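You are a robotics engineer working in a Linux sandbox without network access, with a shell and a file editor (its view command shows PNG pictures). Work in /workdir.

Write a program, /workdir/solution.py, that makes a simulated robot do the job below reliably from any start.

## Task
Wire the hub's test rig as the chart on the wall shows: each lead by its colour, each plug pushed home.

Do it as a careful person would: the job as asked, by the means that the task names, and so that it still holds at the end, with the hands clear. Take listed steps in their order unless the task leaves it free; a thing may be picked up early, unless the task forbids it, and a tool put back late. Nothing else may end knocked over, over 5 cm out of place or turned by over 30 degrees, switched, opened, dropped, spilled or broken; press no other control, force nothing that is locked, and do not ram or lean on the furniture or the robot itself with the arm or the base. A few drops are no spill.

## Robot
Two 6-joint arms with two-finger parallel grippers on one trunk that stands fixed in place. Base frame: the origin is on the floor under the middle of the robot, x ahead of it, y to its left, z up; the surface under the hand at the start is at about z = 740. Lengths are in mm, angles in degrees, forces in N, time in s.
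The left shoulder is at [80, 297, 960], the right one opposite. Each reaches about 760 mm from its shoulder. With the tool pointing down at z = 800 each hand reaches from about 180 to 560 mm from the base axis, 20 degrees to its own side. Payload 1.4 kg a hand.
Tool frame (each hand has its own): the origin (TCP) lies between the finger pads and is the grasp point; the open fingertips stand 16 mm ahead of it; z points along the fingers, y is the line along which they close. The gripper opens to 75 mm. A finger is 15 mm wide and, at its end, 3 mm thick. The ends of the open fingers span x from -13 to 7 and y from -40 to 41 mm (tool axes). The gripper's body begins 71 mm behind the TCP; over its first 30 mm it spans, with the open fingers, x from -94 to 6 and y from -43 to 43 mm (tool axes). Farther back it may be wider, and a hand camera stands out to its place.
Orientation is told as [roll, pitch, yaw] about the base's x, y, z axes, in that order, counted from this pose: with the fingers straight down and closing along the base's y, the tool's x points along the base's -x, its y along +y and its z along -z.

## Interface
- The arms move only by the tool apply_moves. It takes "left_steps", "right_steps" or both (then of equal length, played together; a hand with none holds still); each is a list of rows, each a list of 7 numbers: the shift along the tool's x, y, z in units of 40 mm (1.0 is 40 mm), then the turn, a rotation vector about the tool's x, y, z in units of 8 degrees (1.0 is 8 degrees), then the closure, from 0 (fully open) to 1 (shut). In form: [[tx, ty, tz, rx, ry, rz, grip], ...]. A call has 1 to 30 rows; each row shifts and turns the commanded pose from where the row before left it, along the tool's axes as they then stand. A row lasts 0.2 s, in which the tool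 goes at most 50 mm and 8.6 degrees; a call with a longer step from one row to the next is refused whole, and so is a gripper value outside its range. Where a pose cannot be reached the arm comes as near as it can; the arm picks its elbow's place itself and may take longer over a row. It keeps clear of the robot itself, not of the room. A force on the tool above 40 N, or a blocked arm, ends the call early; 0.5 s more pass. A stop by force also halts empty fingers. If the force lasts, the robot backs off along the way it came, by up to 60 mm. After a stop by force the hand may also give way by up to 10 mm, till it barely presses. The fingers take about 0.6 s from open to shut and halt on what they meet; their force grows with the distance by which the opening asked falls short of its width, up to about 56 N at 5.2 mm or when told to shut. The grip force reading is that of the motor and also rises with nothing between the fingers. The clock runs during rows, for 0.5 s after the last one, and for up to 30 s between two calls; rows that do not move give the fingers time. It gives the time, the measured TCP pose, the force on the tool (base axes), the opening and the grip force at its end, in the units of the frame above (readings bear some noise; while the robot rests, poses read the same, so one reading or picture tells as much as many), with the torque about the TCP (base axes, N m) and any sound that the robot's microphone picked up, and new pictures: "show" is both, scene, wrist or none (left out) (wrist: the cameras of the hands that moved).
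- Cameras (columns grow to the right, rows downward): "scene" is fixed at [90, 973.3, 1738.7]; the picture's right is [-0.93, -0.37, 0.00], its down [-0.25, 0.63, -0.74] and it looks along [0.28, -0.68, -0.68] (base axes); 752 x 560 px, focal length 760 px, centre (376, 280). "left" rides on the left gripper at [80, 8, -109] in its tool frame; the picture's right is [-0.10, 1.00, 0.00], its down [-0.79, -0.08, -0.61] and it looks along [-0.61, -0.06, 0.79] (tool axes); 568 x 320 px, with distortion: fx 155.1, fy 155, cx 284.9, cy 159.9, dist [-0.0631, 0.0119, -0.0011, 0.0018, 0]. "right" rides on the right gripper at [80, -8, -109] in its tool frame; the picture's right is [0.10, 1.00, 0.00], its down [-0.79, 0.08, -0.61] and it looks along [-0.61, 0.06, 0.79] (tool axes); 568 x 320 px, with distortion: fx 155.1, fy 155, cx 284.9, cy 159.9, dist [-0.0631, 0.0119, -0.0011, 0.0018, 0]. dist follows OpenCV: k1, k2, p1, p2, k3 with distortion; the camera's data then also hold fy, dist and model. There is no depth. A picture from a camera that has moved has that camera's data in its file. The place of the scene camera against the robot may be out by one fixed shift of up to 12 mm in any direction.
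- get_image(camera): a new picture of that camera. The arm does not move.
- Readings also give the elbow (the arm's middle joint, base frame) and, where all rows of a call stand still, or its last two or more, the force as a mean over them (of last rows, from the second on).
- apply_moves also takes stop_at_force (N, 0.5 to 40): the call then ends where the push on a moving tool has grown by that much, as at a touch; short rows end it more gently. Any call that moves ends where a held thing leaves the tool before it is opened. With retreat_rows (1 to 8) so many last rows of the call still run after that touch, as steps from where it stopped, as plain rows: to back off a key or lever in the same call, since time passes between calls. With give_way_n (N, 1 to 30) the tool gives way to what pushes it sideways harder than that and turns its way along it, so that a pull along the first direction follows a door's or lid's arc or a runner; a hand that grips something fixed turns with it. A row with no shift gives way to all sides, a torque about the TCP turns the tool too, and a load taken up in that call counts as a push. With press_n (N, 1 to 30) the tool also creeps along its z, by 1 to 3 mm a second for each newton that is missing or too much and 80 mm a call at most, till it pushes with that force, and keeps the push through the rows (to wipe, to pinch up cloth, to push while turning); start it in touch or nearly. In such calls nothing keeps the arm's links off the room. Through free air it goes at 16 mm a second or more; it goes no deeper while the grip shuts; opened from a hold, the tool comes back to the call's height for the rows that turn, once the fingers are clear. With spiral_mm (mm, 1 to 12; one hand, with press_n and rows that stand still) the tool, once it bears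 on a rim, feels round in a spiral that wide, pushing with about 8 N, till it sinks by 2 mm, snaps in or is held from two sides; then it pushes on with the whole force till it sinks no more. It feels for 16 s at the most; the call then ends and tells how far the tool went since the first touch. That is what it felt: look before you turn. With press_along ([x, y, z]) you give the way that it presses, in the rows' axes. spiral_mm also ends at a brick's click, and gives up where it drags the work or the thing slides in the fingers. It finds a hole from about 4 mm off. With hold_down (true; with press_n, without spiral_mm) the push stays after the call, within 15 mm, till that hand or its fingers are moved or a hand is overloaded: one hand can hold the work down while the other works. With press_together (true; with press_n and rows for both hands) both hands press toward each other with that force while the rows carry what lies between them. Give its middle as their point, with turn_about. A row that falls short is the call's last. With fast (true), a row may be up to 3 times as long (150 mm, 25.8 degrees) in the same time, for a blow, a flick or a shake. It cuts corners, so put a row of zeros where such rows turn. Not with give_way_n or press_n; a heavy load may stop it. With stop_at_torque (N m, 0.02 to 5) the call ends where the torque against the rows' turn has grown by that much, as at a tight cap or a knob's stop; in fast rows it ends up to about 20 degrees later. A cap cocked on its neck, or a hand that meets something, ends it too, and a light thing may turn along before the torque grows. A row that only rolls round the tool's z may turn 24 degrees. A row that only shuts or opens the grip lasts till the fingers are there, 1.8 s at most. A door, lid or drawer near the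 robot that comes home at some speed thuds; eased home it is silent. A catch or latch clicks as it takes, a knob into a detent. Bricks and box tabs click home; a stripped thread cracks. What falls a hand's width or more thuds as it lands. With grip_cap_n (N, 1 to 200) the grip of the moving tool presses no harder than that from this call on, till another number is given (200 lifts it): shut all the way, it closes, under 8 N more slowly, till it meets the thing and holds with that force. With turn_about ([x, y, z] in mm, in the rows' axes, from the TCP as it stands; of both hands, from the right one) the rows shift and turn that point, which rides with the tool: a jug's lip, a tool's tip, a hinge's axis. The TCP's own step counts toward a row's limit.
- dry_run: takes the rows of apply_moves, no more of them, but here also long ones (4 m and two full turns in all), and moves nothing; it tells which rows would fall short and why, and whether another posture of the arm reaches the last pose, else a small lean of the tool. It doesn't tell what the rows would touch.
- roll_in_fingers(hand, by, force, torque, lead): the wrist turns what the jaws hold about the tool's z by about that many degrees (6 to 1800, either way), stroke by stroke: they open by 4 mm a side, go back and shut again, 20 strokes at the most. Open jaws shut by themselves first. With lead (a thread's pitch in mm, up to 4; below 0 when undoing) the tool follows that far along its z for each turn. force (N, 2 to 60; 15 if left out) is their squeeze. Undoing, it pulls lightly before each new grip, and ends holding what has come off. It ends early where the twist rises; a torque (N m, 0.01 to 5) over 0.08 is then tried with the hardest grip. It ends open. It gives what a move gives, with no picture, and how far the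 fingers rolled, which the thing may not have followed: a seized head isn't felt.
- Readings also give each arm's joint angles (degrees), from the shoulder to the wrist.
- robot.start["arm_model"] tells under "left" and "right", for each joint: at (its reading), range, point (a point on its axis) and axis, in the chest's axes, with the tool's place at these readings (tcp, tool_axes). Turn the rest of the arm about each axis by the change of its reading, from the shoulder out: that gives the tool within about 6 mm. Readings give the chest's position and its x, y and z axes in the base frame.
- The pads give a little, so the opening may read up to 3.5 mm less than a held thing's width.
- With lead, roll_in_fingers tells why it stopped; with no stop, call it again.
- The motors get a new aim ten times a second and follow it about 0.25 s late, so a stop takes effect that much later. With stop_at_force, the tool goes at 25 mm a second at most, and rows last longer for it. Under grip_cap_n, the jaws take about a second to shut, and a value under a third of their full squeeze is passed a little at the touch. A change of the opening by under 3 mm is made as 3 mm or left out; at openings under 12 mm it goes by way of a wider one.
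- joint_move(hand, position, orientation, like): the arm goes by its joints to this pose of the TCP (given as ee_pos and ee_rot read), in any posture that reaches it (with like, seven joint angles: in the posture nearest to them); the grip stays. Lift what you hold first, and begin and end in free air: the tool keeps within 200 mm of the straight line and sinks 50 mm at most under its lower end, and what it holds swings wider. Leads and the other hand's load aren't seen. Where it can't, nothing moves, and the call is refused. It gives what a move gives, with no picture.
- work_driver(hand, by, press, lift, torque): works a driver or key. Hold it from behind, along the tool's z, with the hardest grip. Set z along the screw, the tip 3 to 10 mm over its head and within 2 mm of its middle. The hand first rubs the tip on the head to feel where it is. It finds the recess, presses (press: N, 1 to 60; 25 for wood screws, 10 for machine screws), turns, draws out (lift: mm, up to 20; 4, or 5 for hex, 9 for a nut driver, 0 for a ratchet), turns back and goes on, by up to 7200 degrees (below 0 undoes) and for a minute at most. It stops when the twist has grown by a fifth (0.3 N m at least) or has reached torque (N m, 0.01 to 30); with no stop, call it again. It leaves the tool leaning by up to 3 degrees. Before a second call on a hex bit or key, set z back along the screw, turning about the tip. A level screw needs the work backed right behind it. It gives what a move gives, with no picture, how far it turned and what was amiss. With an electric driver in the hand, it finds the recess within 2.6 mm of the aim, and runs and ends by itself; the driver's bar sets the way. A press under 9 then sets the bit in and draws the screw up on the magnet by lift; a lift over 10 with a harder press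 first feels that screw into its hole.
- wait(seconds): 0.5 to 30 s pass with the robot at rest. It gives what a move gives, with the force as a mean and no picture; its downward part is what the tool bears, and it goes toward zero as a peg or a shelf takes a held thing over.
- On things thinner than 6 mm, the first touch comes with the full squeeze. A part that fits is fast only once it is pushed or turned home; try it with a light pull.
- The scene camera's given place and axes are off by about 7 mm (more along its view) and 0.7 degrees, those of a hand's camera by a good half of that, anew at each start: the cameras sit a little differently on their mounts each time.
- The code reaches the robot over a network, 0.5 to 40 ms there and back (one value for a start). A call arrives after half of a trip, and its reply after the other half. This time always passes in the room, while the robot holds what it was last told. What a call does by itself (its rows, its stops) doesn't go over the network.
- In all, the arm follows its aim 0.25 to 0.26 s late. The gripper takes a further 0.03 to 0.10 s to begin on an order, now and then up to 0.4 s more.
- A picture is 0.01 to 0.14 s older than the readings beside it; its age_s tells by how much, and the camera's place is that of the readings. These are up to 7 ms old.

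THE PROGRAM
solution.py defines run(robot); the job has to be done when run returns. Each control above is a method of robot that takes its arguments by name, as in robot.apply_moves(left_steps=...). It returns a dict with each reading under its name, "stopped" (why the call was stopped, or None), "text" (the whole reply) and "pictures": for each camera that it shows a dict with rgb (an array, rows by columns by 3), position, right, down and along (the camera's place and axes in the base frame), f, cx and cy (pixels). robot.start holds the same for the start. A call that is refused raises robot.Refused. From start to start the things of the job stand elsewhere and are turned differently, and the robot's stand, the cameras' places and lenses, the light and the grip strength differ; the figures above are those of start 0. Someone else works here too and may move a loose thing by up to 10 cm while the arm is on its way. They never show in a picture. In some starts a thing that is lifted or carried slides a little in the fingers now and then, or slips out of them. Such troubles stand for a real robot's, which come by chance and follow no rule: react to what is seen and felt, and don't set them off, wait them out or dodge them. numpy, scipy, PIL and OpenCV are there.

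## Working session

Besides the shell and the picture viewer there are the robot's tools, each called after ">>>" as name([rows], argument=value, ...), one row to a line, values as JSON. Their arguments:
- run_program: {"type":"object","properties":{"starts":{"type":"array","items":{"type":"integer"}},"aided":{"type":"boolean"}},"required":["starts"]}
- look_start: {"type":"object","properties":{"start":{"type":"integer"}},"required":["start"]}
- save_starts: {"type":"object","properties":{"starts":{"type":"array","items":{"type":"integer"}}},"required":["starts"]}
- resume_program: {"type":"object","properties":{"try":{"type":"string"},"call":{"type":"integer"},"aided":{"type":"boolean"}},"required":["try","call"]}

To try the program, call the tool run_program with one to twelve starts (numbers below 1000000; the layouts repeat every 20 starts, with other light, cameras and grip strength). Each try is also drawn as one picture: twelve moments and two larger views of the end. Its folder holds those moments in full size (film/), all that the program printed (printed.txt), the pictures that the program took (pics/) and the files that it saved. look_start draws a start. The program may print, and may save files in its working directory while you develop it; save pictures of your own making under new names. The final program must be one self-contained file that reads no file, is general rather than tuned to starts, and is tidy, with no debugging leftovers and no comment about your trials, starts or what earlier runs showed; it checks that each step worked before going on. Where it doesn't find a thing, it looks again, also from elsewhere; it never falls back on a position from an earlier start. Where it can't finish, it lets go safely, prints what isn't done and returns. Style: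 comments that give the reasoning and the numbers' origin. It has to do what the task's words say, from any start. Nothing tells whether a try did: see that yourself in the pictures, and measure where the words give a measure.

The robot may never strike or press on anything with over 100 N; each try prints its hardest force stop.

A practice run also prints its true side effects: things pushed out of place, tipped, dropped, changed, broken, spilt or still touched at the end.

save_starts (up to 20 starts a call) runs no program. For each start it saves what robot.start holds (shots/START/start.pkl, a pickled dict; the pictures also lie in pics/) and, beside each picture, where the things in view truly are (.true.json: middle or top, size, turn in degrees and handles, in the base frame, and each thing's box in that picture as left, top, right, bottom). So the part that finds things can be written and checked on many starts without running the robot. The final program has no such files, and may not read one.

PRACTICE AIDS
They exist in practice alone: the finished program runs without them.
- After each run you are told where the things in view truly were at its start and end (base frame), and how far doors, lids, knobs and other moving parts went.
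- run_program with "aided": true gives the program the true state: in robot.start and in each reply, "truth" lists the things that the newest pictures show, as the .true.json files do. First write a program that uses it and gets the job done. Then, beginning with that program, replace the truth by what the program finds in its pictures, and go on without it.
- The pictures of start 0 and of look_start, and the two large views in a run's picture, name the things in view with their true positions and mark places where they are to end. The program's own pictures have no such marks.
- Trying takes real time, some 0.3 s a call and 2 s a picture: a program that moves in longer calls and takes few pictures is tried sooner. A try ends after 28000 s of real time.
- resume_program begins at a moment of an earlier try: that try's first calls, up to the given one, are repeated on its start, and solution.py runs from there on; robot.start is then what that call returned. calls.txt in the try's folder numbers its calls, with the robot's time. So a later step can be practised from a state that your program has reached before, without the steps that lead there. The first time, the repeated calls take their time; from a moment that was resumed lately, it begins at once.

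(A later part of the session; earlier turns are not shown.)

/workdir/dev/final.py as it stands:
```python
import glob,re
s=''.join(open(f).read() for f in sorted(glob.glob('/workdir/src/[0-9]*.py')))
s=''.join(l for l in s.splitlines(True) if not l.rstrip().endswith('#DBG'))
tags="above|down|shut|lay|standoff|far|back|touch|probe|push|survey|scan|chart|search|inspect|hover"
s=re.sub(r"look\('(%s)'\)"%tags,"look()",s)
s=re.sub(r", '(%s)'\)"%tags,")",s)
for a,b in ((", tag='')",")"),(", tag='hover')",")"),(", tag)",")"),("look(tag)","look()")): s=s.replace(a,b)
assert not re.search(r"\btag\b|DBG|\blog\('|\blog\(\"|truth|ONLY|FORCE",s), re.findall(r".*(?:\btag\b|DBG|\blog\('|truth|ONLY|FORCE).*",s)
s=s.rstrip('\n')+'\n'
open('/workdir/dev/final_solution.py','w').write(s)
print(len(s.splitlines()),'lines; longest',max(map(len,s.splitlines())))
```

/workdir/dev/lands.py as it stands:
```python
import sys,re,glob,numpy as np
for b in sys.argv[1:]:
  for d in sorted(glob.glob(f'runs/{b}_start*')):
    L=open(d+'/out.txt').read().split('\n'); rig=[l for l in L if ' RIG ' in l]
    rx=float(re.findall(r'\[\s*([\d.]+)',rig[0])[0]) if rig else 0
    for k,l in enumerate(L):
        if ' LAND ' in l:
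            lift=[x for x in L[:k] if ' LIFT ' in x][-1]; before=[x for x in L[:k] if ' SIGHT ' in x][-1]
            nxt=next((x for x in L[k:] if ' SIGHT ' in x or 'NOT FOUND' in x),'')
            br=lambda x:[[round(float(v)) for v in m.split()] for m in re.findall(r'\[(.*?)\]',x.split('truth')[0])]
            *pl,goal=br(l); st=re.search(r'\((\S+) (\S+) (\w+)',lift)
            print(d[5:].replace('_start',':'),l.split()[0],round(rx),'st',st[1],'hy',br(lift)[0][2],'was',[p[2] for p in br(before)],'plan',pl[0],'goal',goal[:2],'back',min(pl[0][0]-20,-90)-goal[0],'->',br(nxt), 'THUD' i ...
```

>>> run_program(starts=[71,131,151,79,97,129,73,133,68,139,135,77], aided=true)

```text
start 71: the program ran to its end; ended at 982 s after 881 calls; force stops 0; side effects: none; picture: runs/043_start71/film.png
truly, at the start (base frame, mm): black test lead middle [293.0, 185.0, 744.0]; black round plug middle [360.0, 253.0, 745.0], turned 141.0 degrees; black round plug middle [367.0, 235.0, 746.0], turned 117.0 degrees; orange test lead middle [271.0, 156.0, 743.0]; orange network plug middle [357.0, 184.0, 746.0], turned -89.0 degrees; orange network plug middle [373.0, 156.0, 746.0], turned -84.0 degrees; grey test lead middle [297.0, 80.0, 742.0]; grey wide plug middle [404.0, 106.0, 744.0], turned -87.0 degrees; grey narrow plug middle [405.0, 66.0, 743.0], turned -87.0 degrees; white test lead middle [322.0, 9.0, 742.0]; white round plug middle [418.0, 9.0, 745.0], turned -102.0 degrees; white round plug middle [409.0, -30.0, 745.0], turned -102.0 degrees; green test lead middle [250.0, -135.0, 743.0]; green wide plug middle [344.0, -77.0, 744.0], turned -69.0 degrees; green narrow plug middle [357.0, -114.0, 743.0], turned -69.0 degrees; red test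 lead middle [261.0, -150.0, 744.0]
truly, at the end (base frame, mm): black test lead middle [389.0, 147.0, 772.0]; black round plug middle [478.0, 91.0, 788.0], turned 90.0 degrees; black round plug middle [478.0, 191.0, 788.0], turned 90.0 degrees; orange test lead middle [387.0, 257.0, 768.0]; orange network plug middle [480.0, 287.0, 788.0], turned -90.0 degrees; orange network plug middle [480.0, 227.0, 788.0], turned -90.0 degrees; grey test lead middle [385.0, 57.0, 765.0]; grey wide plug middle [478.0, 155.0, 788.0], turned -90.0 degrees; grey narrow plug middle [476.0, -45.0, 788.0], turned -90.0 degrees; white test lead middle [387.0, 18.0, 768.0]; white round plug middle [478.0, 51.0, 788.0], turned -90.0 degrees; white round plug middle [478.0, -15.0, 788.0], turned -88.0 degrees; green test lead middle [391.0, -180.0, 770.0]; green wide plug middle [478.0, -105.0, 788.0], turned 90.0 degrees; green narrow plug middle [476.0, -246.0, 788.0], turned 90.0 degrees; red test lead middle [394.0, -193.0, 763.0]

start 131: the program ran to its end; ended at 1120 s after 1002 calls; force stops 0; side effects: none; picture: runs/043_start131/film.png
truly, at the start (base frame, mm): black test lead middle [293.0, 185.0, 744.0]; black round plug middle [360.0, 253.0, 745.0], turned 141.0 degrees; black round plug middle [367.0, 235.0, 746.0], turned 117.0 degrees; orange test lead middle [271.0, 156.0, 743.0]; orange network plug middle [357.0, 184.0, 746.0], turned -89.0 degrees; orange network plug middle [373.0, 156.0, 746.0], turned -84.0 degrees; grey test lead middle [297.0, 80.0, 742.0]; grey wide plug middle [404.0, 106.0, 744.0], turned -87.0 degrees; grey narrow plug middle [405.0, 66.0, 743.0], turned -87.0 degrees; white test lead middle [322.0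, 9.0, 742.0]; white round plug middle [418.0, 9.0, 745.0], turned -102.0 degrees; white round plug middle [409.0, -30.0, 745.0], turned -102.0 degrees; green test lead middle [250.0, -135.0, 743.0]; green wide plug middle [344.0, -77.0, 744.0], turned -69.0 degrees; green narrow plug middle [357.0, -114.0, 743.0], turned -69.0 degrees; red test lead middle [261.0, -150.0, 744.0]
truly, at the end (base frame, mm): black test lead middle [389.0, 142.0, 774.0]; black round plug middle [478.0, 91.0, 788.0], turned 90.0 degrees; black round plug middle [478.0, 191.0, 788.0], turned 90.0 degrees; orange test lead middle [387.0, 257.0, 769.0]; orange network plug middle [479.0, 287.0, 788.0], turned -90.0 degrees; orange network plug middle [480.0, 227.0, 788.0], turned -90.0 degrees; grey test lead middle [385.0, 55.0, 765.0]; grey wide plug middle [478.0, 155.0, 788.0], turned -90.0 degrees; grey narrow plug middle [476.0, -45.0, 788.0], turned -90.0 degrees; white test lead middle [387.0, 19.0, 769.0]; white round plug middle [478.0, 51.0, 788.0], turned -90.0 degrees; white round plug middle [478.0, -15.0, 788.0], turned -90.0 degrees; green test lead middle [380.0, -182.0, 761.0]; green wide plug middle [478.0, -105.0, 788.0], turned -90.0 degrees; green narrow plug middle [476.0, -246.0, 788.0], turned -90.0 degrees; red test lead middle [407.0, -189.0, 758.0]

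start 151: the program ran to its end; ended at 923 s after 856 calls; force stops 0; side effects: none; picture: runs/043_start151/film.png
truly, at the start (base frame, mm): black test lead middle [293.0, 185.0, 744.0]; black round plug middle [360.0, 253.0, 745.0], turned 141.0 degrees; black round plug middle [367.0, 235.0, 746.0], turned 117.0 degrees; orange test lead middle [271.0, 156.0, 743.0]; orange network plug middle [357.0, 184.0, 746.0], turned -89.0 degrees; orange network plug middle [373.0, 156.0, 746.0], turned -84.0 degrees; grey test lead middle [297.0, 80.0, 742.0]; grey wide plug middle [404.0, 106.0, 744.0], turned -87.0 degrees; grey narrow plug middle [405.0, 66.0, 743.0], turned -87.0 degrees; white test lead middle [322.0, 9.0, 742.0]; white round plug middle [418.0, 9.0, 745.0], turned -102.0 degrees; white round plug middle [409.0, -30.0, 745.0], turned -102.0 degrees; green test lead middle [250.0, -135.0, 743.0]; green wide plug middle [344.0, -77.0, 744.0], turned -69.0 degrees; green narrow plug middle [357.0, -114.0, 743.0], turned -69.0 degrees; red test lead middle [261.0, -150.0, 744.0]
truly, at the end (base frame, mm): black test lead middle [388.0, 143.0, 776.0]; black round plug middle [478.0, 91.0, 788.0], turned 90.0 degrees; black round plug middle [478.0, 191.0, 788.0], turned 90.0 degrees; orange test lead middle [387.0, 257.0, 769.0]; orange network plug middle [479.0, 287.0, 788.0], turned -90.0 degrees; orange network plug middle [480.0, 227.0, 788.0], turned -90.0 degrees; grey test lead middle [385.0, 56.0, 765.0]; grey wide plug middle [478.0, 155.0, 788.0], turned -90.0 degrees; grey narrow plug middle [476.0, -45.0, 788.0], turned -90.0 degrees; white test lead middle [387.0, 19.0, 768.0]; white round plug middle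 [478.0, 51.0, 788.0], turned -90.0 degrees; white round plug middle [478.0, -15.0, 788.0], turned -91.0 degrees; green test lead middle [377.0, -183.0, 766.0]; green wide plug middle [478.0, -105.0, 788.0], turned -90.0 degrees; green narrow plug middle [476.0, -246.0, 788.0], turned -90.0 degrees; red test lead middle [393.0, -194.0, 764.0]

start 79: the program ran to its end; ended at 1189 s after 1062 calls; force stops 0; side effects: none; picture: runs/043_start79/film.png
truly, at the start (base frame, mm): black test lead middle [404.0, 271.0, 743.0]; black round plug middle [483.0, 326.0, 745.0], turned -67.0 degrees; black round plug middle [499.0, 289.0, 745.0], turned -66.0 degrees; orange test lead middle [369.0, 249.0, 743.0]; orange network plug middle [465.0, 231.0, 746.0], turned -115.0 degrees; orange network plug middle [449.0, 194.0, 746.0], turned -110.0 degrees; grey test lead middle [279.0, 67.0, 742.0]; grey wide plug middle [370.0, 129.0, 744.0], turned -66.0 degrees; grey narrow plug middle [385.0, 92.0, 743.0], turned -66.0 degrees; white test lead middle [410.0, 90.0, 742.0]; white round plug middle [495.0, 130.0, 745.0], turned -111.0 degrees; white round plug middle [481.0, 93.0, 745.0], turned -111.0 degrees; green test lead middle [304.0, -97.0, 742.0]; green wide plug middle [392.0, -31.0, 744.0], turned -63.0 degrees; green narrow plug middle [409.0, -67.0, 743.0], turned -64.0 degrees; red test lead middle [373.0, -80.0, 744.0]
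truly, at the end (base frame, mm): black test lead middle [440.0, 190.0, 767.0]; black round plug middle [528.0, 241.0, 788.0], turned -90.0 degrees; black round plug middle [528.0, 141.0, 788.0], turned -90.0 degrees; orange test lead middle [437.0, 307.0, 769.0]; orange network plug middle [530.0, 337.0, 788.0], turned -90.0 degrees; orange network plug middle [530.0, 277.0, 788.0], turned -90.0 degrees; grey test lead middle [435.0, 106.0, 764.0]; grey wide plug middle [528.0, 205.0, 788.0], turned -90.0 degrees; grey narrow plug middle [526.0, 5.0, 788.0], turned -89.0 degrees; white test lead middle [442.0, 50.0, 766.0]; white round plug middle [528.0, 101.0, 788.0], turned -90.0 degrees; white round plug middle [528.0, 35.0, 788.0], turned -90.0 degrees; green test lead middle [428.0, -139.0, 767.0]; green wide plug middle [527.0, -56.0, 788.0], turned -88.0 degrees; green narrow plug middle [526.0, -196.0, 788.0], turned -90.0 degrees; red test lead middle [443.0, -144.0, 763.0]

start 97: the program ran to its end; ended at 1250 s after 1126 calls; force stops 0; side effects: none; picture: runs/043_start97/film.png
truly, at the start (base frame, mm): black test lead middle [291.0, 236.0, 742.0]; black round plug middle [385.0, 255.0, 745.0], turned -91.0 degrees; black round plug middle [384.0, 215.0, 745.0], turned -91.0 degrees; orange test lead middle [332.0, 163.0, 742.0]; orange network plug middle [435.0, 179.0, 746.0], turned -88.0 degrees; orange network plug middle [418.0, 131.0, 746.0], turned -92.0 degrees; grey test lead middle [327.0, 98.0, 742.0]; grey wide plug middle [437.0, 94.0, 744.0], turned -101.0 degrees; grey narrow plug middle [428.0, 55.0, 743.0], turned -106.0 degrees; white test lead middle [398.0, 28.0, 742.0]; white round plug middle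 [490.0, -3.0, 745.0], turned -122.0 degrees; white round plug middle [469.0, -37.0, 745.0], turned -121.0 degrees; green test lead middle [313.0, -117.0, 742.0]; green wide plug middle [419.0, -87.0, 744.0], turned -84.0 degrees; green narrow plug middle [422.0, -127.0, 743.0], turned -84.0 degrees; red test lead middle [405.0, -155.0, 742.0]
truly, at the end (base frame, mm): black test lead middle [448.0, 151.0, 776.0]; black round plug middle [528.0, 91.0, 788.0], turned -90.0 degrees; black round plug middle [528.0, 191.0, 789.0], turned -89.0 degrees; orange test lead middle [437.0, 256.0, 769.0]; orange network plug middle [529.0, 287.0, 788.0], turned -90.0 degrees; orange network plug middle [529.0, 227.0, 788.0], turned -90.0 degrees; grey test lead middle [435.0, 56.0, 764.0]; grey wide plug middle [528.0, 155.0, 788.0], turned -90.0 degrees; grey narrow plug middle [526.0, -45.0, 788.0], turned -90.0 degrees; white test lead middle [437.0, 19.0, 770.0]; white round plug middle [528.0, 51.0, 788.0], turned -90.0 degrees; white round plug middle [528.0, -15.0, 788.0], turned -92.0 degrees; green test lead middle [426.0, -176.0, 765.0]; green wide plug middle [528.0, -105.0, 788.0], turned -90.0 degrees; green narrow plug middle [526.0, -246.0, 788.0], turned -90.0 degrees; red test lead middle [449.0, -205.0, 766.0]

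start 129: the program ran to its end; ended at 1537 s after 1310 calls; force stops 0; side effects: none; picture: runs/043_start129/film.png
truly, at the start (base frame, mm): black test lead middle [360.0, 204.0, 742.0]; black round plug middle [423.0, 276.0, 745.0], turned -54.0 degrees; black round plug middle [447.0, 243.0, 745.0], turned -54.0 degrees; orange test lead middle [318.0, 98.0, 743.0]; orange network plug middle [399.0, 153.0, 746.0], turned -69.0 degrees; orange network plug middle [414.0, 117.0, 746.0], turned -67.0 degrees; grey test lead middle [344.0, 70.0, 743.0]; grey wide plug middle [455.0, 79.0, 744.0], turned -91.0 degrees; grey narrow plug middle [447.0, 40.0, 743.0], turned -94.0 degrees; white test lead middle [330.0, -46.0, 744.0]; white round plug middle [419.0, -8.0, 745.0], turned -75.0 degrees; white round plug middle [425.0, -50.0, 746.0], turned -87.0 degrees; green test lead middle [381.0, -77.0, 742.0]; green wide plug middle [491.0, -95.0, 744.0], turned -110.0 degrees; green narrow plug middle [475.0, -132.0, 743.0], turned -110.0 degrees; red test lead middle [347.0, -205.0, 742.0]
truly, at the end (base frame, mm): black test lead middle [449.0, 145.0, 770.0]; black round plug middle [528.0, 91.0, 788.0], turned -90.0 degrees; black round plug middle [528.0, 191.0, 789.0], turned -88.0 degrees; orange test lead middle [437.0, 248.0, 774.0]; orange network plug middle [530.0, 287.0, 788.0], turned -90.0 degrees; orange network plug middle [530.0, 227.0, 788.0], turned -90.0 degrees; grey test lead middle [437.0, 57.0, 761.0]; grey wide plug middle [528.0, 155.0, 788.0], turned -90.0 degrees; grey narrow plug middle [526.0, -45.0, 788.0], turned -90.0 degrees; white test lead middle [441.0, 23.0, 769.0]; white round plug middle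 [528.0, -15.0, 788.0], turned -90.0 degrees; white round plug middle [528.0, 51.0, 788.0], turned -90.0 degrees; green test lead middle [426.0, -176.0, 767.0]; green wide plug middle [528.0, -105.0, 788.0], turned -90.0 degrees; green narrow plug middle [526.0, -246.0, 788.0], turned -90.0 degrees; red test lead middle [443.0, -197.0, 767.0]

start 73: the program ran to its end; ended at 1056 s after 968 calls; force stops 0; side effects: none; picture: runs/043_start73/film.png
truly, at the start (base frame, mm): black test lead middle [311.0, 242.0, 746.0]; black round plug middle [346.0, 325.0, 745.0], turned 160.0 degrees; black round plug middle [386.0, 299.0, 745.0], turned 125.0 degrees; orange test lead middle [339.0, 246.0, 753.0]; orange network plug middle [432.0, 252.0, 747.0], turned -102.0 degrees; orange network plug middle [432.0, 217.0, 747.0], turned -25.0 degrees; grey test lead middle [314.0, 176.0, 743.0]; grey wide plug middle [420.0, 151.0, 744.0], turned -113.0 degrees; grey narrow plug middle [405.0, 115.0, 743.0], turned -114.0 degrees; white test lead middle [300.0, 22.0, 742.0]; white round plug middle [394.0, 40.0, 745.0], turned -91.0 degrees; white round plug middle [393.0, 0.0, 745.0], turned -91.0 degrees; green test lead middle [381.0, -99.0, 742.0]; green wide plug middle [469.0, -32.0, 744.0], turned -61.0 degrees; green narrow plug middle [486.0, -68.0, 743.0], turned -64.0 degrees; red test lead middle [379.0, -135.0, 743.0]
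truly, at the end (base frame, mm): black test lead middle [439.0, 195.0, 778.0]; black round plug middle [528.0, 241.0, 788.0], turned -91.0 degrees; black round plug middle [528.0, 141.0, 788.0], turned -90.0 degrees; orange test lead middle [442.0, 305.0, 776.0]; orange network plug middle [529.0, 337.0, 788.0], turned 90.0 degrees; orange network plug middle [530.0, 277.0, 788.0], turned 90.0 degrees; grey test lead middle [434.0, 110.0, 772.0]; grey wide plug middle [527.0, 205.0, 788.0], turned -90.0 degrees; grey narrow plug middle [526.0, 5.0, 788.0], turned -90.0 degrees; white test lead middle [436.0, 71.0, 774.0]; white round plug middle [528.0, 101.0, 788.0], turned -91.0 degrees; white round plug middle [528.0, 35.0, 788.0], turned -91.0 degrees; green test lead middle [426.0, -126.0, 766.0]; green wide plug middle [527.0, -55.0, 788.0], turned -90.0 degrees; green narrow plug middle [526.0, -196.0, 788.0], turned -90.0 degrees; red test lead middle [443.0, -148.0, 763.0]

start 133: the program ran to its end; ended at 858 s after 788 calls; force stops 0; side effects: none; picture: runs/043_start133/film.png
truly, at the start (base frame, mm): black test lead middle [311.0, 242.0, 746.0]; black round plug middle [346.0, 325.0, 745.0], turned 160.0 degrees; black round plug middle [386.0, 300.0, 745.0], turned 125.0 degrees; orange test lead middle [339.0, 246.0, 753.0]; orange network plug middle [432.0, 252.0, 747.0], turned -102.0 degrees; orange network plug middle [432.0, 217.0, 747.0], turned -25.0 degrees; grey test lead middle [313.0, 176.0, 743.0]; grey wide plug middle [420.0, 151.0, 744.0], turned -113.0 degrees; grey narrow plug middle [405.0, 115.0, 743.0], turned -114.0 degrees; white test lead middle [300.0, 22.0, 742.0]; white round plug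 middle [394.0, 40.0, 745.0], turned -91.0 degrees; white round plug middle [393.0, 0.0, 745.0], turned -91.0 degrees; green test lead middle [381.0, -99.0, 742.0]; green wide plug middle [469.0, -32.0, 744.0], turned -61.0 degrees; green narrow plug middle [486.0, -68.0, 743.0], turned -64.0 degrees; red test lead middle [379.0, -135.0, 743.0]
truly, at the end (base frame, mm): black test lead middle [442.0, 184.0, 785.0]; black round plug middle [528.0, 241.0, 788.0], turned -95.0 degrees; black round plug middle [528.0, 141.0, 788.0], turned -90.0 degrees; orange test lead middle [442.0, 307.0, 775.0]; orange network plug middle [529.0, 337.0, 788.0], turned 90.0 degrees; orange network plug middle [529.0, 277.0, 788.0], turned 90.0 degrees; grey test lead middle [435.0, 111.0, 771.0]; grey wide plug middle [527.0, 205.0, 788.0], turned -90.0 degrees; grey narrow plug middle [526.0, 5.0, 788.0], turned -90.0 degrees; white test lead middle [436.0, 69.0, 772.0]; white round plug middle [528.0, 101.0, 788.0], turned -90.0 degrees; white round plug middle [528.0, 35.0, 788.0], turned -90.0 degrees; green test lead middle [426.0, -126.0, 766.0]; green wide plug middle [528.0, -55.0, 788.0], turned -90.0 degrees; green narrow plug middle [526.0, -196.0, 788.0], turned -90.0 degrees; red test lead middle [443.0, -148.0, 764.0]

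start 68: the program ran to its end; ended at 977 s after 899 calls; force stops 0; side effects: none; picture: runs/043_start68/film.png
truly, at the start (base frame, mm): black test lead middle [357.0, 243.0, 742.0]; black round plug middle [452.0, 262.0, 745.0], turned -90.0 degrees; black round plug middle [449.0, 222.0, 745.0], turned -90.0 degrees; orange test lead middle [258.0, 224.0, 744.0]; orange network plug middle [354.0, 212.0, 748.0], turned -110.0 degrees; orange network plug middle [345.0, 184.0, 746.0], turned -101.0 degrees; grey test lead middle [337.0, 134.0, 742.0]; grey wide plug middle [447.0, 144.0, 744.0], turned -96.0 degrees; grey narrow plug middle [441.0, 104.0, 743.0], turned -96.0 degrees; white test lead middle [347.0, 21.0, 742.0]; white round plug middle [443.0, 28.0, 745.0], turned -98.0 degrees; white round plug middle [438.0, -12.0, 745.0], turned -98.0 degrees; green test lead middle [290.0, -67.0, 742.0]; green wide plug middle [400.0, -57.0, 744.0], turned -95.0 degrees; green narrow plug middle [395.0, -97.0, 743.0], turned -95.0 degrees; red test lead middle [252.0, -211.0, 745.0]
truly, at the end (base frame, mm): black test lead middle [386.0, 191.0, 781.0]; black round plug middle [478.0, 241.0, 788.0], turned -90.0 degrees; black round plug middle [478.0, 141.0, 788.0], turned -90.0 degrees; orange test lead middle [387.0, 307.0, 768.0]; orange network plug middle [479.0, 337.0, 788.0], turned -91.0 degrees; orange network plug middle [479.0, 277.0, 788.0], turned -90.0 degrees; grey test lead middle [384.0, 104.0, 765.0]; grey wide plug middle [477.0, 205.0, 787.0], turned -90.0 degrees; grey narrow plug middle [476.0, 5.0, 788.0], turned -90.0 degrees; white test lead middle [386.0, 69.0, 772.0]; white round plug middle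 [478.0, 101.0, 788.0], turned -90.0 degrees; white round plug middle [478.0, 35.0, 788.0], turned -90.0 degrees; green test lead middle [376.0, -125.0, 766.0]; green wide plug middle [477.0, -55.0, 788.0], turned -89.0 degrees; green narrow plug middle [476.0, -196.0, 788.0], turned -90.0 degrees; red test lead middle [394.0, -147.0, 764.0]

start 139: the program ran to its end; ended at 1175 s after 1075 calls; force stops 0; side effects: none; picture: runs/043_start139/film.png
truly, at the start (base frame, mm): black test lead middle [404.0, 271.0, 743.0]; black round plug middle [483.0, 326.0, 745.0], turned -67.0 degrees; black round plug middle [499.0, 289.0, 745.0], turned -66.0 degrees; orange test lead middle [369.0, 249.0, 743.0]; orange network plug middle [465.0, 231.0, 746.0], turned -115.0 degrees; orange network plug middle [449.0, 194.0, 746.0], turned -110.0 degrees; grey test lead middle [279.0, 67.0, 742.0]; grey wide plug middle [370.0, 129.0, 744.0], turned -66.0 degrees; grey narrow plug middle [385.0, 92.0, 743.0], turned -66.0 degrees; white test lead middle [410.0, 90.0, 742.0]; white round plug middle [495.0, 130.0, 745.0], turned -111.0 degrees; white round plug middle [481.0, 93.0, 745.0], turned -111.0 degrees; green test lead middle [304.0, -97.0, 742.0]; green wide plug middle [392.0, -31.0, 744.0], turned -63.0 degrees; green narrow plug middle [409.0, -67.0, 743.0], turned -64.0 degrees; red test lead middle [373.0, -80.0, 744.0]
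truly, at the end (base frame, mm): black test lead middle [444.0, 182.0, 775.0]; black round plug middle [528.0, 241.0, 788.0], turned -86.0 degrees; black round plug middle [528.0, 141.0, 788.0], turned 89.0 degrees; orange test lead middle [437.0, 306.0, 769.0]; orange network plug middle [529.0, 337.0, 788.0], turned -90.0 degrees; orange network plug middle [530.0, 277.0, 788.0], turned -90.0 degrees; grey test lead middle [435.0, 104.0, 766.0]; grey wide plug middle [528.0, 205.0, 788.0], turned -90.0 degrees; grey narrow plug middle [526.0, 5.0, 788.0], turned -90.0 degrees; white test lead middle [443.0, 47.0, 774.0]; white round plug middle [528.0, 101.0, 788.0], turned -90.0 degrees; white round plug middle [528.0, 35.0, 788.0], turned -90.0 degrees; green test lead middle [428.0, -136.0, 767.0]; green wide plug middle [527.0, -55.0, 788.0], turned -90.0 degrees; green narrow plug middle [526.0, -196.0, 788.0], turned -90.0 degrees; red test lead middle [443.0, -142.0, 764.0]

start 135: the program ran to its end; ended at 1013 s after 908 calls; force stops 0; side effects: none; picture: runs/043_start135/film.png
truly, at the start (base frame, mm): black test lead middle [343.0, 422.0, 742.0]; black round plug middle [430.0, 381.0, 745.0], turned -128.0 degrees; black round plug middle [405.0, 349.0, 745.0], turned -128.0 degrees; orange test lead middle [236.0, 310.0, 742.0]; orange network plug middle [328.0, 276.0, 746.0], turned -122.0 degrees; orange network plug middle [307.0, 243.0, 746.0], turned -122.0 degrees; grey test lead middle [269.0, 197.0, 742.0]; grey wide plug middle [379.0, 206.0, 744.0], turned -96.0 degrees; grey narrow plug middle [373.0, 166.0, 743.0], turned -98.0 degrees; white test lead middle [349.0, 128.0, 742.0]; white round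 plug middle [441.0, 99.0, 745.0], turned -120.0 degrees; white round plug middle [420.0, 65.0, 745.0], turned -120.0 degrees; green test lead middle [267.0, 46.0, 742.0]; green wide plug middle [372.0, 11.0, 744.0], turned -118.0 degrees; green narrow plug middle [352.0, -23.0, 743.0], turned -118.0 degrees; red test lead middle [332.0, -64.0, 742.0]
truly, at the end (base frame, mm): black test lead middle [392.0, 247.0, 767.0]; black round plug middle [478.0, 191.0, 788.0], turned 89.0 degrees; black round plug middle [478.0, 291.0, 788.0], turned 90.0 degrees; orange test lead middle [387.0, 357.0, 769.0]; orange network plug middle [479.0, 327.0, 788.0], turned -91.0 degrees; grey test lead middle [385.0, 155.0, 766.0]; grey wide plug middle [477.0, 255.0, 788.0], turned -90.0 degrees; grey narrow plug middle [476.0, 55.0, 788.0], turned -90.0 degrees; white test lead middle [384.0, 120.0, 782.0]; white round plug middle [478.0, 151.0, 788.0], turned -90.0 degrees; white round plug middle [478.0, 85.0, 788.0], turned -92.0 degrees; green test lead middle [376.0, -76.0, 766.0]; green wide plug middle [478.0, -5.0, 788.0], turned -90.0 degrees; green narrow plug middle [476.0, -146.0, 788.0], turned -90.0 degrees; red test lead middle [393.0, -96.0, 766.0]; red wide plug middle [477.0, 25.0, 788.0], turned -90.0 degrees

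start 77: the program ran to its end; ended at 2443 s after 2165 calls; force stops 4, the hardest at 40 N; side effects: none; picture: runs/043_start77/film.png
truly, at the start (base frame, mm): black test lead middle [291.0, 236.0, 742.0]; black round plug middle [385.0, 255.0, 745.0], turned -91.0 degrees; black round plug middle [384.0, 215.0, 745.0], turned -91.0 degrees; orange test lead middle [332.0, 163.0, 742.0]; orange network plug middle [435.0, 179.0, 746.0], turned -88.0 degrees; orange network plug middle [418.0, 131.0, 746.0], turned -92.0 degrees; grey test lead middle [327.0, 98.0, 742.0]; grey wide plug middle [437.0, 94.0, 744.0], turned -101.0 degrees; grey narrow plug middle [428.0, 55.0, 743.0], turned -106.0 degrees; white test lead middle [398.0, 28.0, 742.0]; white round plug middle [490.0, -3.0, 745.0], turned -122.0 degrees; white round plug middle [469.0, -37.0, 745.0], turned -121.0 degrees; green test lead middle [313.0, -117.0, 742.0]; green wide plug middle [419.0, -87.0, 744.0], turned -84.0 degrees; green narrow plug middle [422.0, -127.0, 743.0], turned -84.0 degrees; red test lead middle [405.0, -155.0, 742.0]
truly, at the end (base frame, mm): black test lead middle [440.0, 142.0, 767.0]; black round plug middle [528.0, 191.0, 788.0], turned -90.0 degrees; black round plug middle [528.0, 91.0, 788.0], turned -90.0 degrees; orange test lead middle [437.0, 257.0, 770.0]; orange network plug middle [529.0, 287.0, 788.0], turned -90.0 degrees; orange network plug middle [529.0, 227.0, 788.0], turned -90.0 degrees; grey test lead middle [435.0, 56.0, 764.0]; grey wide plug middle [527.0, 155.0, 788.0], turned -90.0 degrees; grey narrow plug middle [526.0, -45.0, 788.0], turned -90.0 degrees; white test lead middle [437.0, 19.0, 769.0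]; white round plug middle [528.0, 51.0, 788.0], turned -90.0 degrees; white round plug middle [528.0, -15.0, 788.0], turned -91.0 degrees; green test lead middle [431.0, -167.0, 760.0]; green wide plug middle [527.0, -105.0, 787.0], turned -90.0 degrees; green narrow plug middle [526.0, -246.0, 788.0], turned -90.0 degrees; red test lead middle [463.0, -204.0, 778.0]
```

```bash
cd /workdir; rm -rf old/src043; cp -r src old/src043; python3 dev/sides.py 043; python3 dev/lands.py 043 | cut -c1-185; python3 dev/story.py 043 77 | cut -c1-170
```

```text
043 129 ('16', '1534.30') {} {'white': 11, 'grey': 11, 'black': 8}
043 131 ('16', '1116.80') {} {'green': 8}
043 133 ('16', '855.60') {'orange': (3, 'netLAN/')} {}
043 73 ('16', '1052.70') {'orange': (3, 'netLAN/')} {}
043 77 ('16', '2440.20') {'blue': (30, 'tDW hub3W'), 'purple': (14, 'hub4W tB tBW')} {'blue': 30, 'red': 11, 'purple': 14}
043 79 ('16', '1186.60') {} {'white': 10}
043 97 ('16', '1247.20') {} {'purple': 11}
043:129 787 549 st -128 hy 37 was [37, -146] plan [-130, -110, 0] goal [-257, -130] back 107 -> [[-126, -149, -22], [-204, -130, 175]] 
043:131 145 492 st -152 hy 70 was [-104, 94] plan [-110, -338, 0] goal [-257, -360] back 127 -> [[-130, -352, -34]] 
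043:131 658 492 st -140 hy 18 was [12] plan [-110, -94, 0] goal [-245, -113] back 115 -> [[-106, -106, -6], [-114, -86, 8]] 
043:133 504 546 st -116 hy 107 was [-91, 95] plan [-100, -94, 0] goal [-221, -117] back 101 -> [[-149, -183, -19], [-122, -74, 7]] 
043:135 435 487 st -188 hy -114 was [-34, -24] plan [-70, -89, 0] goal [-235, -112] back 145 -> [[-65, -118, 9], [-79, -69, 5]] 
043:135 529 487 st -140 hy -33 was [-39, -71] plan [-110, -94, 0] goal [-245, -114] back 115 -> [[-112, -104, 8]] 
043:139 141 530 st -116 hy 17 was [23, 28] plan [-110, -346, 0] goal [-229, -366] back 99 -> [[-128, -405, -18], [-130, -360, -29]] 
043:139 687 530 st -188 hy -93 was [-6, -1] plan [-110, -94, 0] goal [-275, -111] back 145 -> [[-103, -198, -1]] 
043:139 720 530 st -104 hy -1 was [-1] plan [-110, -94, 0] goal [-217, -114] back 87 -> [[-119, -141, -16], [-139, -93, 48]] 
043:151 144 489 st -152 hy 66 was [72, 61] plan [-110, -338, 0] goal [-257, -359] back 127 -> [[-116, -361, -6], [-111, -332, -11]] 
043:151 532 489 st -128 hy 11 was [8] plan [-110, -94, 0] goal [-233, -114] back 103 -> [[-114, -108, 3]] 
043:68 599 489 st -188 hy -122 was [-11, 22] plan [-70, -86, 0] goal [-235, -109] back 145 -> [[-67, -130, 6], [-82, -69, -6]] 
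043:71 145 480 st -152 hy 77 was [-108, 95] plan [-110, -338, 0] goal [-257, -359] back 127 -> [[-118, -380, 6], [-128, -330, 33]] 
043:71 582 480 st -140 hy 16 was [13] plan [-110, -94, 0] goal [-245, -114] back 115 -> [[-102, -139, 7], [-117, -113, 0]] 
043:73 586 542 st -128 hy 102 was [-94, 90] plan [-110, -94, 0] goal [-243, -117] back 113 -> [[-124, -234, -24], [-122, -115, -4]] 
043:73 614 542 st -188 hy 98 was [-24, -4] plan [-110, -94, 0] goal [-274, -111] back 144 -> [[-133, -231, -17], [-123, -115, -4]] 
043:73 643 542 st -188 hy -104 was [-17, -4] plan [-110, -94, 0] goal [-277, -109] back 147 -> [[-136, -231, -23], [-133, -115, -3]] 
043:77 711 540 st -92 hy -2 was [-1, -2] plan [-110, -94, 0] goal [-205, -114] back 75 -> [[-74, -127, 23], [-111, -99, 6]] 
043:77 863 540 st -56 hy -139 was [-163] plan [-110, -330, 0] goal [-167, -350] back 37 -> [[-136, -429, -90], [-105, -544, -88]] 
043:79 139 533 st -140 hy 14 was [24, 28] plan [-110, -346, 0] goal [-249, -367] back 119 -> [[-121, -350, -6], [-170, -409, -62]] 
043:79 577 533 st -152 hy 122 was [38, 29] plan [-110, -329, 0] goal [-259, -348] back 129 -> [[-125, -358, -28]] 
043:79 722 533 st -188 hy -92 was [-5] plan [-110, -94, 0] goal [-275, -111] back 145 -> [[-114, -115, -24], [-175, -22, 86]] 
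043:79 748 533 st -188 hy 111 was [-24, 86] plan [-110, -94, 0] goal [-276, -111] back 146 -> [[-112, -123, 17], [-118, -81, -13]] 
043:97 405 532 st -116 hy -36 was [-48, -55] plan [-110, -616, 0] goal [-229, -636] back 99 -> [[-145, -627, -9], [-117, -633, 22]] 
043:97 724 532 st -92 hy 2 was [-1, -2] plan [-110, -94, 0] goal [-205, -114] back 75 -> [[-121, -111, 0], [-178, -113, -176]] 
== 77
42 hub3/ (-73,-526,17) ROOM:red17 R[-13/25] c1.2 g11.1 >(-50,-646,10)
59 hub3/ (-72,-526,15) ROOM:red52 R[-13/25] c1.3 g14.7 >(-64,-603,15)
72 tA/ (-105,-412,6) ROOM:red8 R[-13/25] c1.2 g11.1 >(-120,-405,6)
85 tC/ (-32,-424,-3) R g11.1 t tpP! DONE@118
117 hub1 (-51,-402,31) R g14.7 tpP! DONE@145
144 tA/ (-118,-404,8) R g11.1 tpP! DONE@173
167 hub2 (-110,-367,56) R g15.0 tpP! DONE@201
190 hub4/ (-124,-557,27) R g14.7 tpP! DONE@229
214 tB (-114,-597,-59) R[-80/10] c1.5 g1.2 >(-159,-556,-59)
233 tB (-155,-559,-61) R c1.5 g11.1 t tpP! DONE@283
264 hub3/ (-89,-644,-104)
266 LIFT (-140 10 False 1.19 [ -77.65 -601.4    72.11]) (27 25) HIGH R c1.4~ g14.7 t tpPP!L DONE@345
315 tD (-54,-579,-105) NOGRASP
321 tD (-54,-579,-106) NOGRASP
337 tD (-54,-579,-107) NOGRASP
353 tD (-54,-579,-105) NOGRASP
373 tD (-86,-468,-75) R[-68/10] c2.2 HIGH
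393 tD (-50,-508,105) R[-13/40r] c4.4~ HIGH
419 PULL hub3True14.70 [420 apply_moves 'pop'] w6 [423 apply_moves 'pop'] tpP! DONE@499
448 tD (-117,-575,-15) R g5.7 [459 apply_moves 'pop'] WRING6 >(-80,-641,-15)^
468 tD (-83,-641,9) R~ g11.1 tpP! DONE@563
494 netLAN/ (-95,-108,2) L g12.6 tpP! DONE@594
521 pcLAN (-109,-159,-51) L g12.9 t tpP! DONE@627
555 sup5V/ (-39,-297,-31) ROOM:grey11 L[-13/25] c0.9 g8.4 >(-78,-373,-31)
568 sup5V/ (-38,-296,-22) ROOM:grey50 L c1.0 g8.4 >(-50,-352,-22)
581 hubHOST/ (-99,-236,-17) R g11.1 tp tpP! DONE@693
617 pcUSB (-91,-191,27) L g14.7 tpP! DONE@722
640 sup5V/ (-51,-356,-33) L g8.4 tp tpP! DONE@754
673 hub5V (-74,-378,-51) L g8.4 tpP! DONE@780
699 sup12V/ (-143,-72,-1)
701 LIFT (-92 10 False 1.10 [-234.28  -30.15   -1.98]) (19 18) g1.5 LAND ([-110.  -94.    0.] [-110. -134.    0.]) [-204.78 -113.99  -30.57] 0.00
724 sup12V/ (-74,-127,23) L g8.4 tpP! DONE@834
745 pc12V (-108,-93,21) L g8.7 tpP! DONE@858 | 781 GONE hub 4 | 781 GONE tester B | 812 NOTFOUND purple
851 tB (-127,-552,-163)
855 LIFT (-56 25 True 4.58 [ -77.23 -528.8  -138.83]) (5) g1.2 LAND ([-110.  -330.5    0. ] [-110.  -370.5    0. ]) [-167.29 -349.97  -19.83] -38.79 [865 apply_moves 'pop
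877 tB/ (-136,-429,-90) R[-44/10] c1.2 g1.5 >(-146,-401,-90)
892 tB/ (-133,-397,-75) R[-44/10] c1.2~ g0.9 >(-80,-370,-20)
909 tB/ (-84,-374,-31) R g11.1 tpP! DONE@1060
936 hub4 (-106,-445,50) R c2.3 g7.5 [947 apply_moves 'pop, pop'] WRING6 >(-110,-368,20)^
956 hub4 (-89,-405,-15) R c1.1~ g14.7 tpP! DONE@1122 | 993 GONE hub 1 | 993 GONE tester C | 993 GONE tester D
1002 hub1/ (-66,-717,-113)
1016 tD (-59,-505,-131) ROOM:red108 R[-13/25r] c3.6~ g0.0
1046 tD (-66,-457,78) ROOM:red82 R[-44/10] c3.6~ g0.0 >(-108,-575,75)^
1065 hub1/ (-66,-717,-112) R[-13/25r] c1.3 g14.7 >(-140,-659,-85)
1086 hub1/ (-156,-665,-133) R[-13/25r] c1.0 g14.7 >(-155,-607,-55)
1103 hub1/ (-151,-618,-78) R g15.0 tpP! DONE@1299
1132 tC (-139,-532,-114) R[-13/25r] c3.7~ g11.4 >(-125,-614,-55)^ [1154 apply_moves 'pop']
1163 tC (-115,-594,-115) R[-13/25r] c1.8 g14.4h3
1179 tC (-111,-592,-89) R c1.2~ HIGH
1193 tC (-111,-591,-85) R[-44/10] c1.5~ g0.0 >(-219,-502,-80)^
1224 tC (-113,-590,-83) R c1.2~ g11.4 t tp tp tp tpPPP!L DONE@1490
1297 tD (-54,-466,64) R c2.1~ HIGH
1331 tD (-69,-502,-97) R[-13/25r] c3.3~ <1334  the force on the tool> HIGH <1345  the force on the tool>
1357 tD (-66,-465,90) R[-44/10] c3.9~ g0.0 >(-57,-615,95)^
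1388 tD (-68,-503,-100) R[-56/10r] c3.7~ HIGH
1418 tD (-48,-469,59) R c2.9 g12.6 CORNERS0
1436 tD (-48,-465,84) R[-56/40r] c6.2~ g0.0 >(-116,-615,101)^
1461 PULL hub3True14.70 [1462 apply_moves 'pop'] w6 tpP! DONE@1702
1497 tD (-115,-446,124) R[-152/10] c2.1~ g1.8 >(-155,-602,124) [1508 apply_moves 'pop']
1518 tD (-91,-560,83) R c0.7~ g11.1h3 >(-80,-642,20)^
1533 tD (-78,-642,18) R g11.7 tp tp tp tp tp tp <1594  the force on the tool>P <1597  the force on the tool>P FAIL(g11.1) w6 >(-95,-701,0)^
1607 tD (-95,-703,-7) R g11.1 t tpP! DONE@1867 | 1653 GONE hub 3 | 1653 GONE tester B
1662 tB (-82,-713,92)
1674 hub3 (-92,-706,-83)
1678 tB (-81,-713,91)
1690 hub3 (-91,-726,-91)
1694 tB (-82,-713,91) R[-13/25r] c1.1~ g5.7h5 >(-95,-702,55)
1713 tB (-86,-732,-91) R g5.7 WRING6 >(-65,-698,-20)^
1731 tB (-65,-693,0) R g11.1 tp tpP! DONE@2025
1772 hub3 (-9,-416,28) R[-56/40] c4.5~ HIGH
1796 hub3 (-6,-420,11) R[-44/25] c3.4~ g1.5 >(-134,-385,11)^
1813 hub3 (-153,-375,44) R c0.5~ g7.8h6 WRING6 >(-95,-374,20)^
1831 hub3 (-92,-385,17) R c0.7 g14.7h3 >(-65,-350,17)
1846 hub3 (-67,-349,21) R g14.7 tpP! DONE@2149........... | 2051 AGAIN hub4False2.00 ..... END 16 2440.20
```

```bash
cd /workdir && python3 dev/final.py && cp dev/final_solution.py solution.py && wc solution.py && python3 -c "import ast;ast.parse(open('solution.py').read())" && grep -n -i -E "truth|DBG|open\(|start [0-9]|trial" solution.py | head -20; diff -rq src old/src043
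```

```text
2234 lines; longest 120
  2234  15281 117363 solution.py
```

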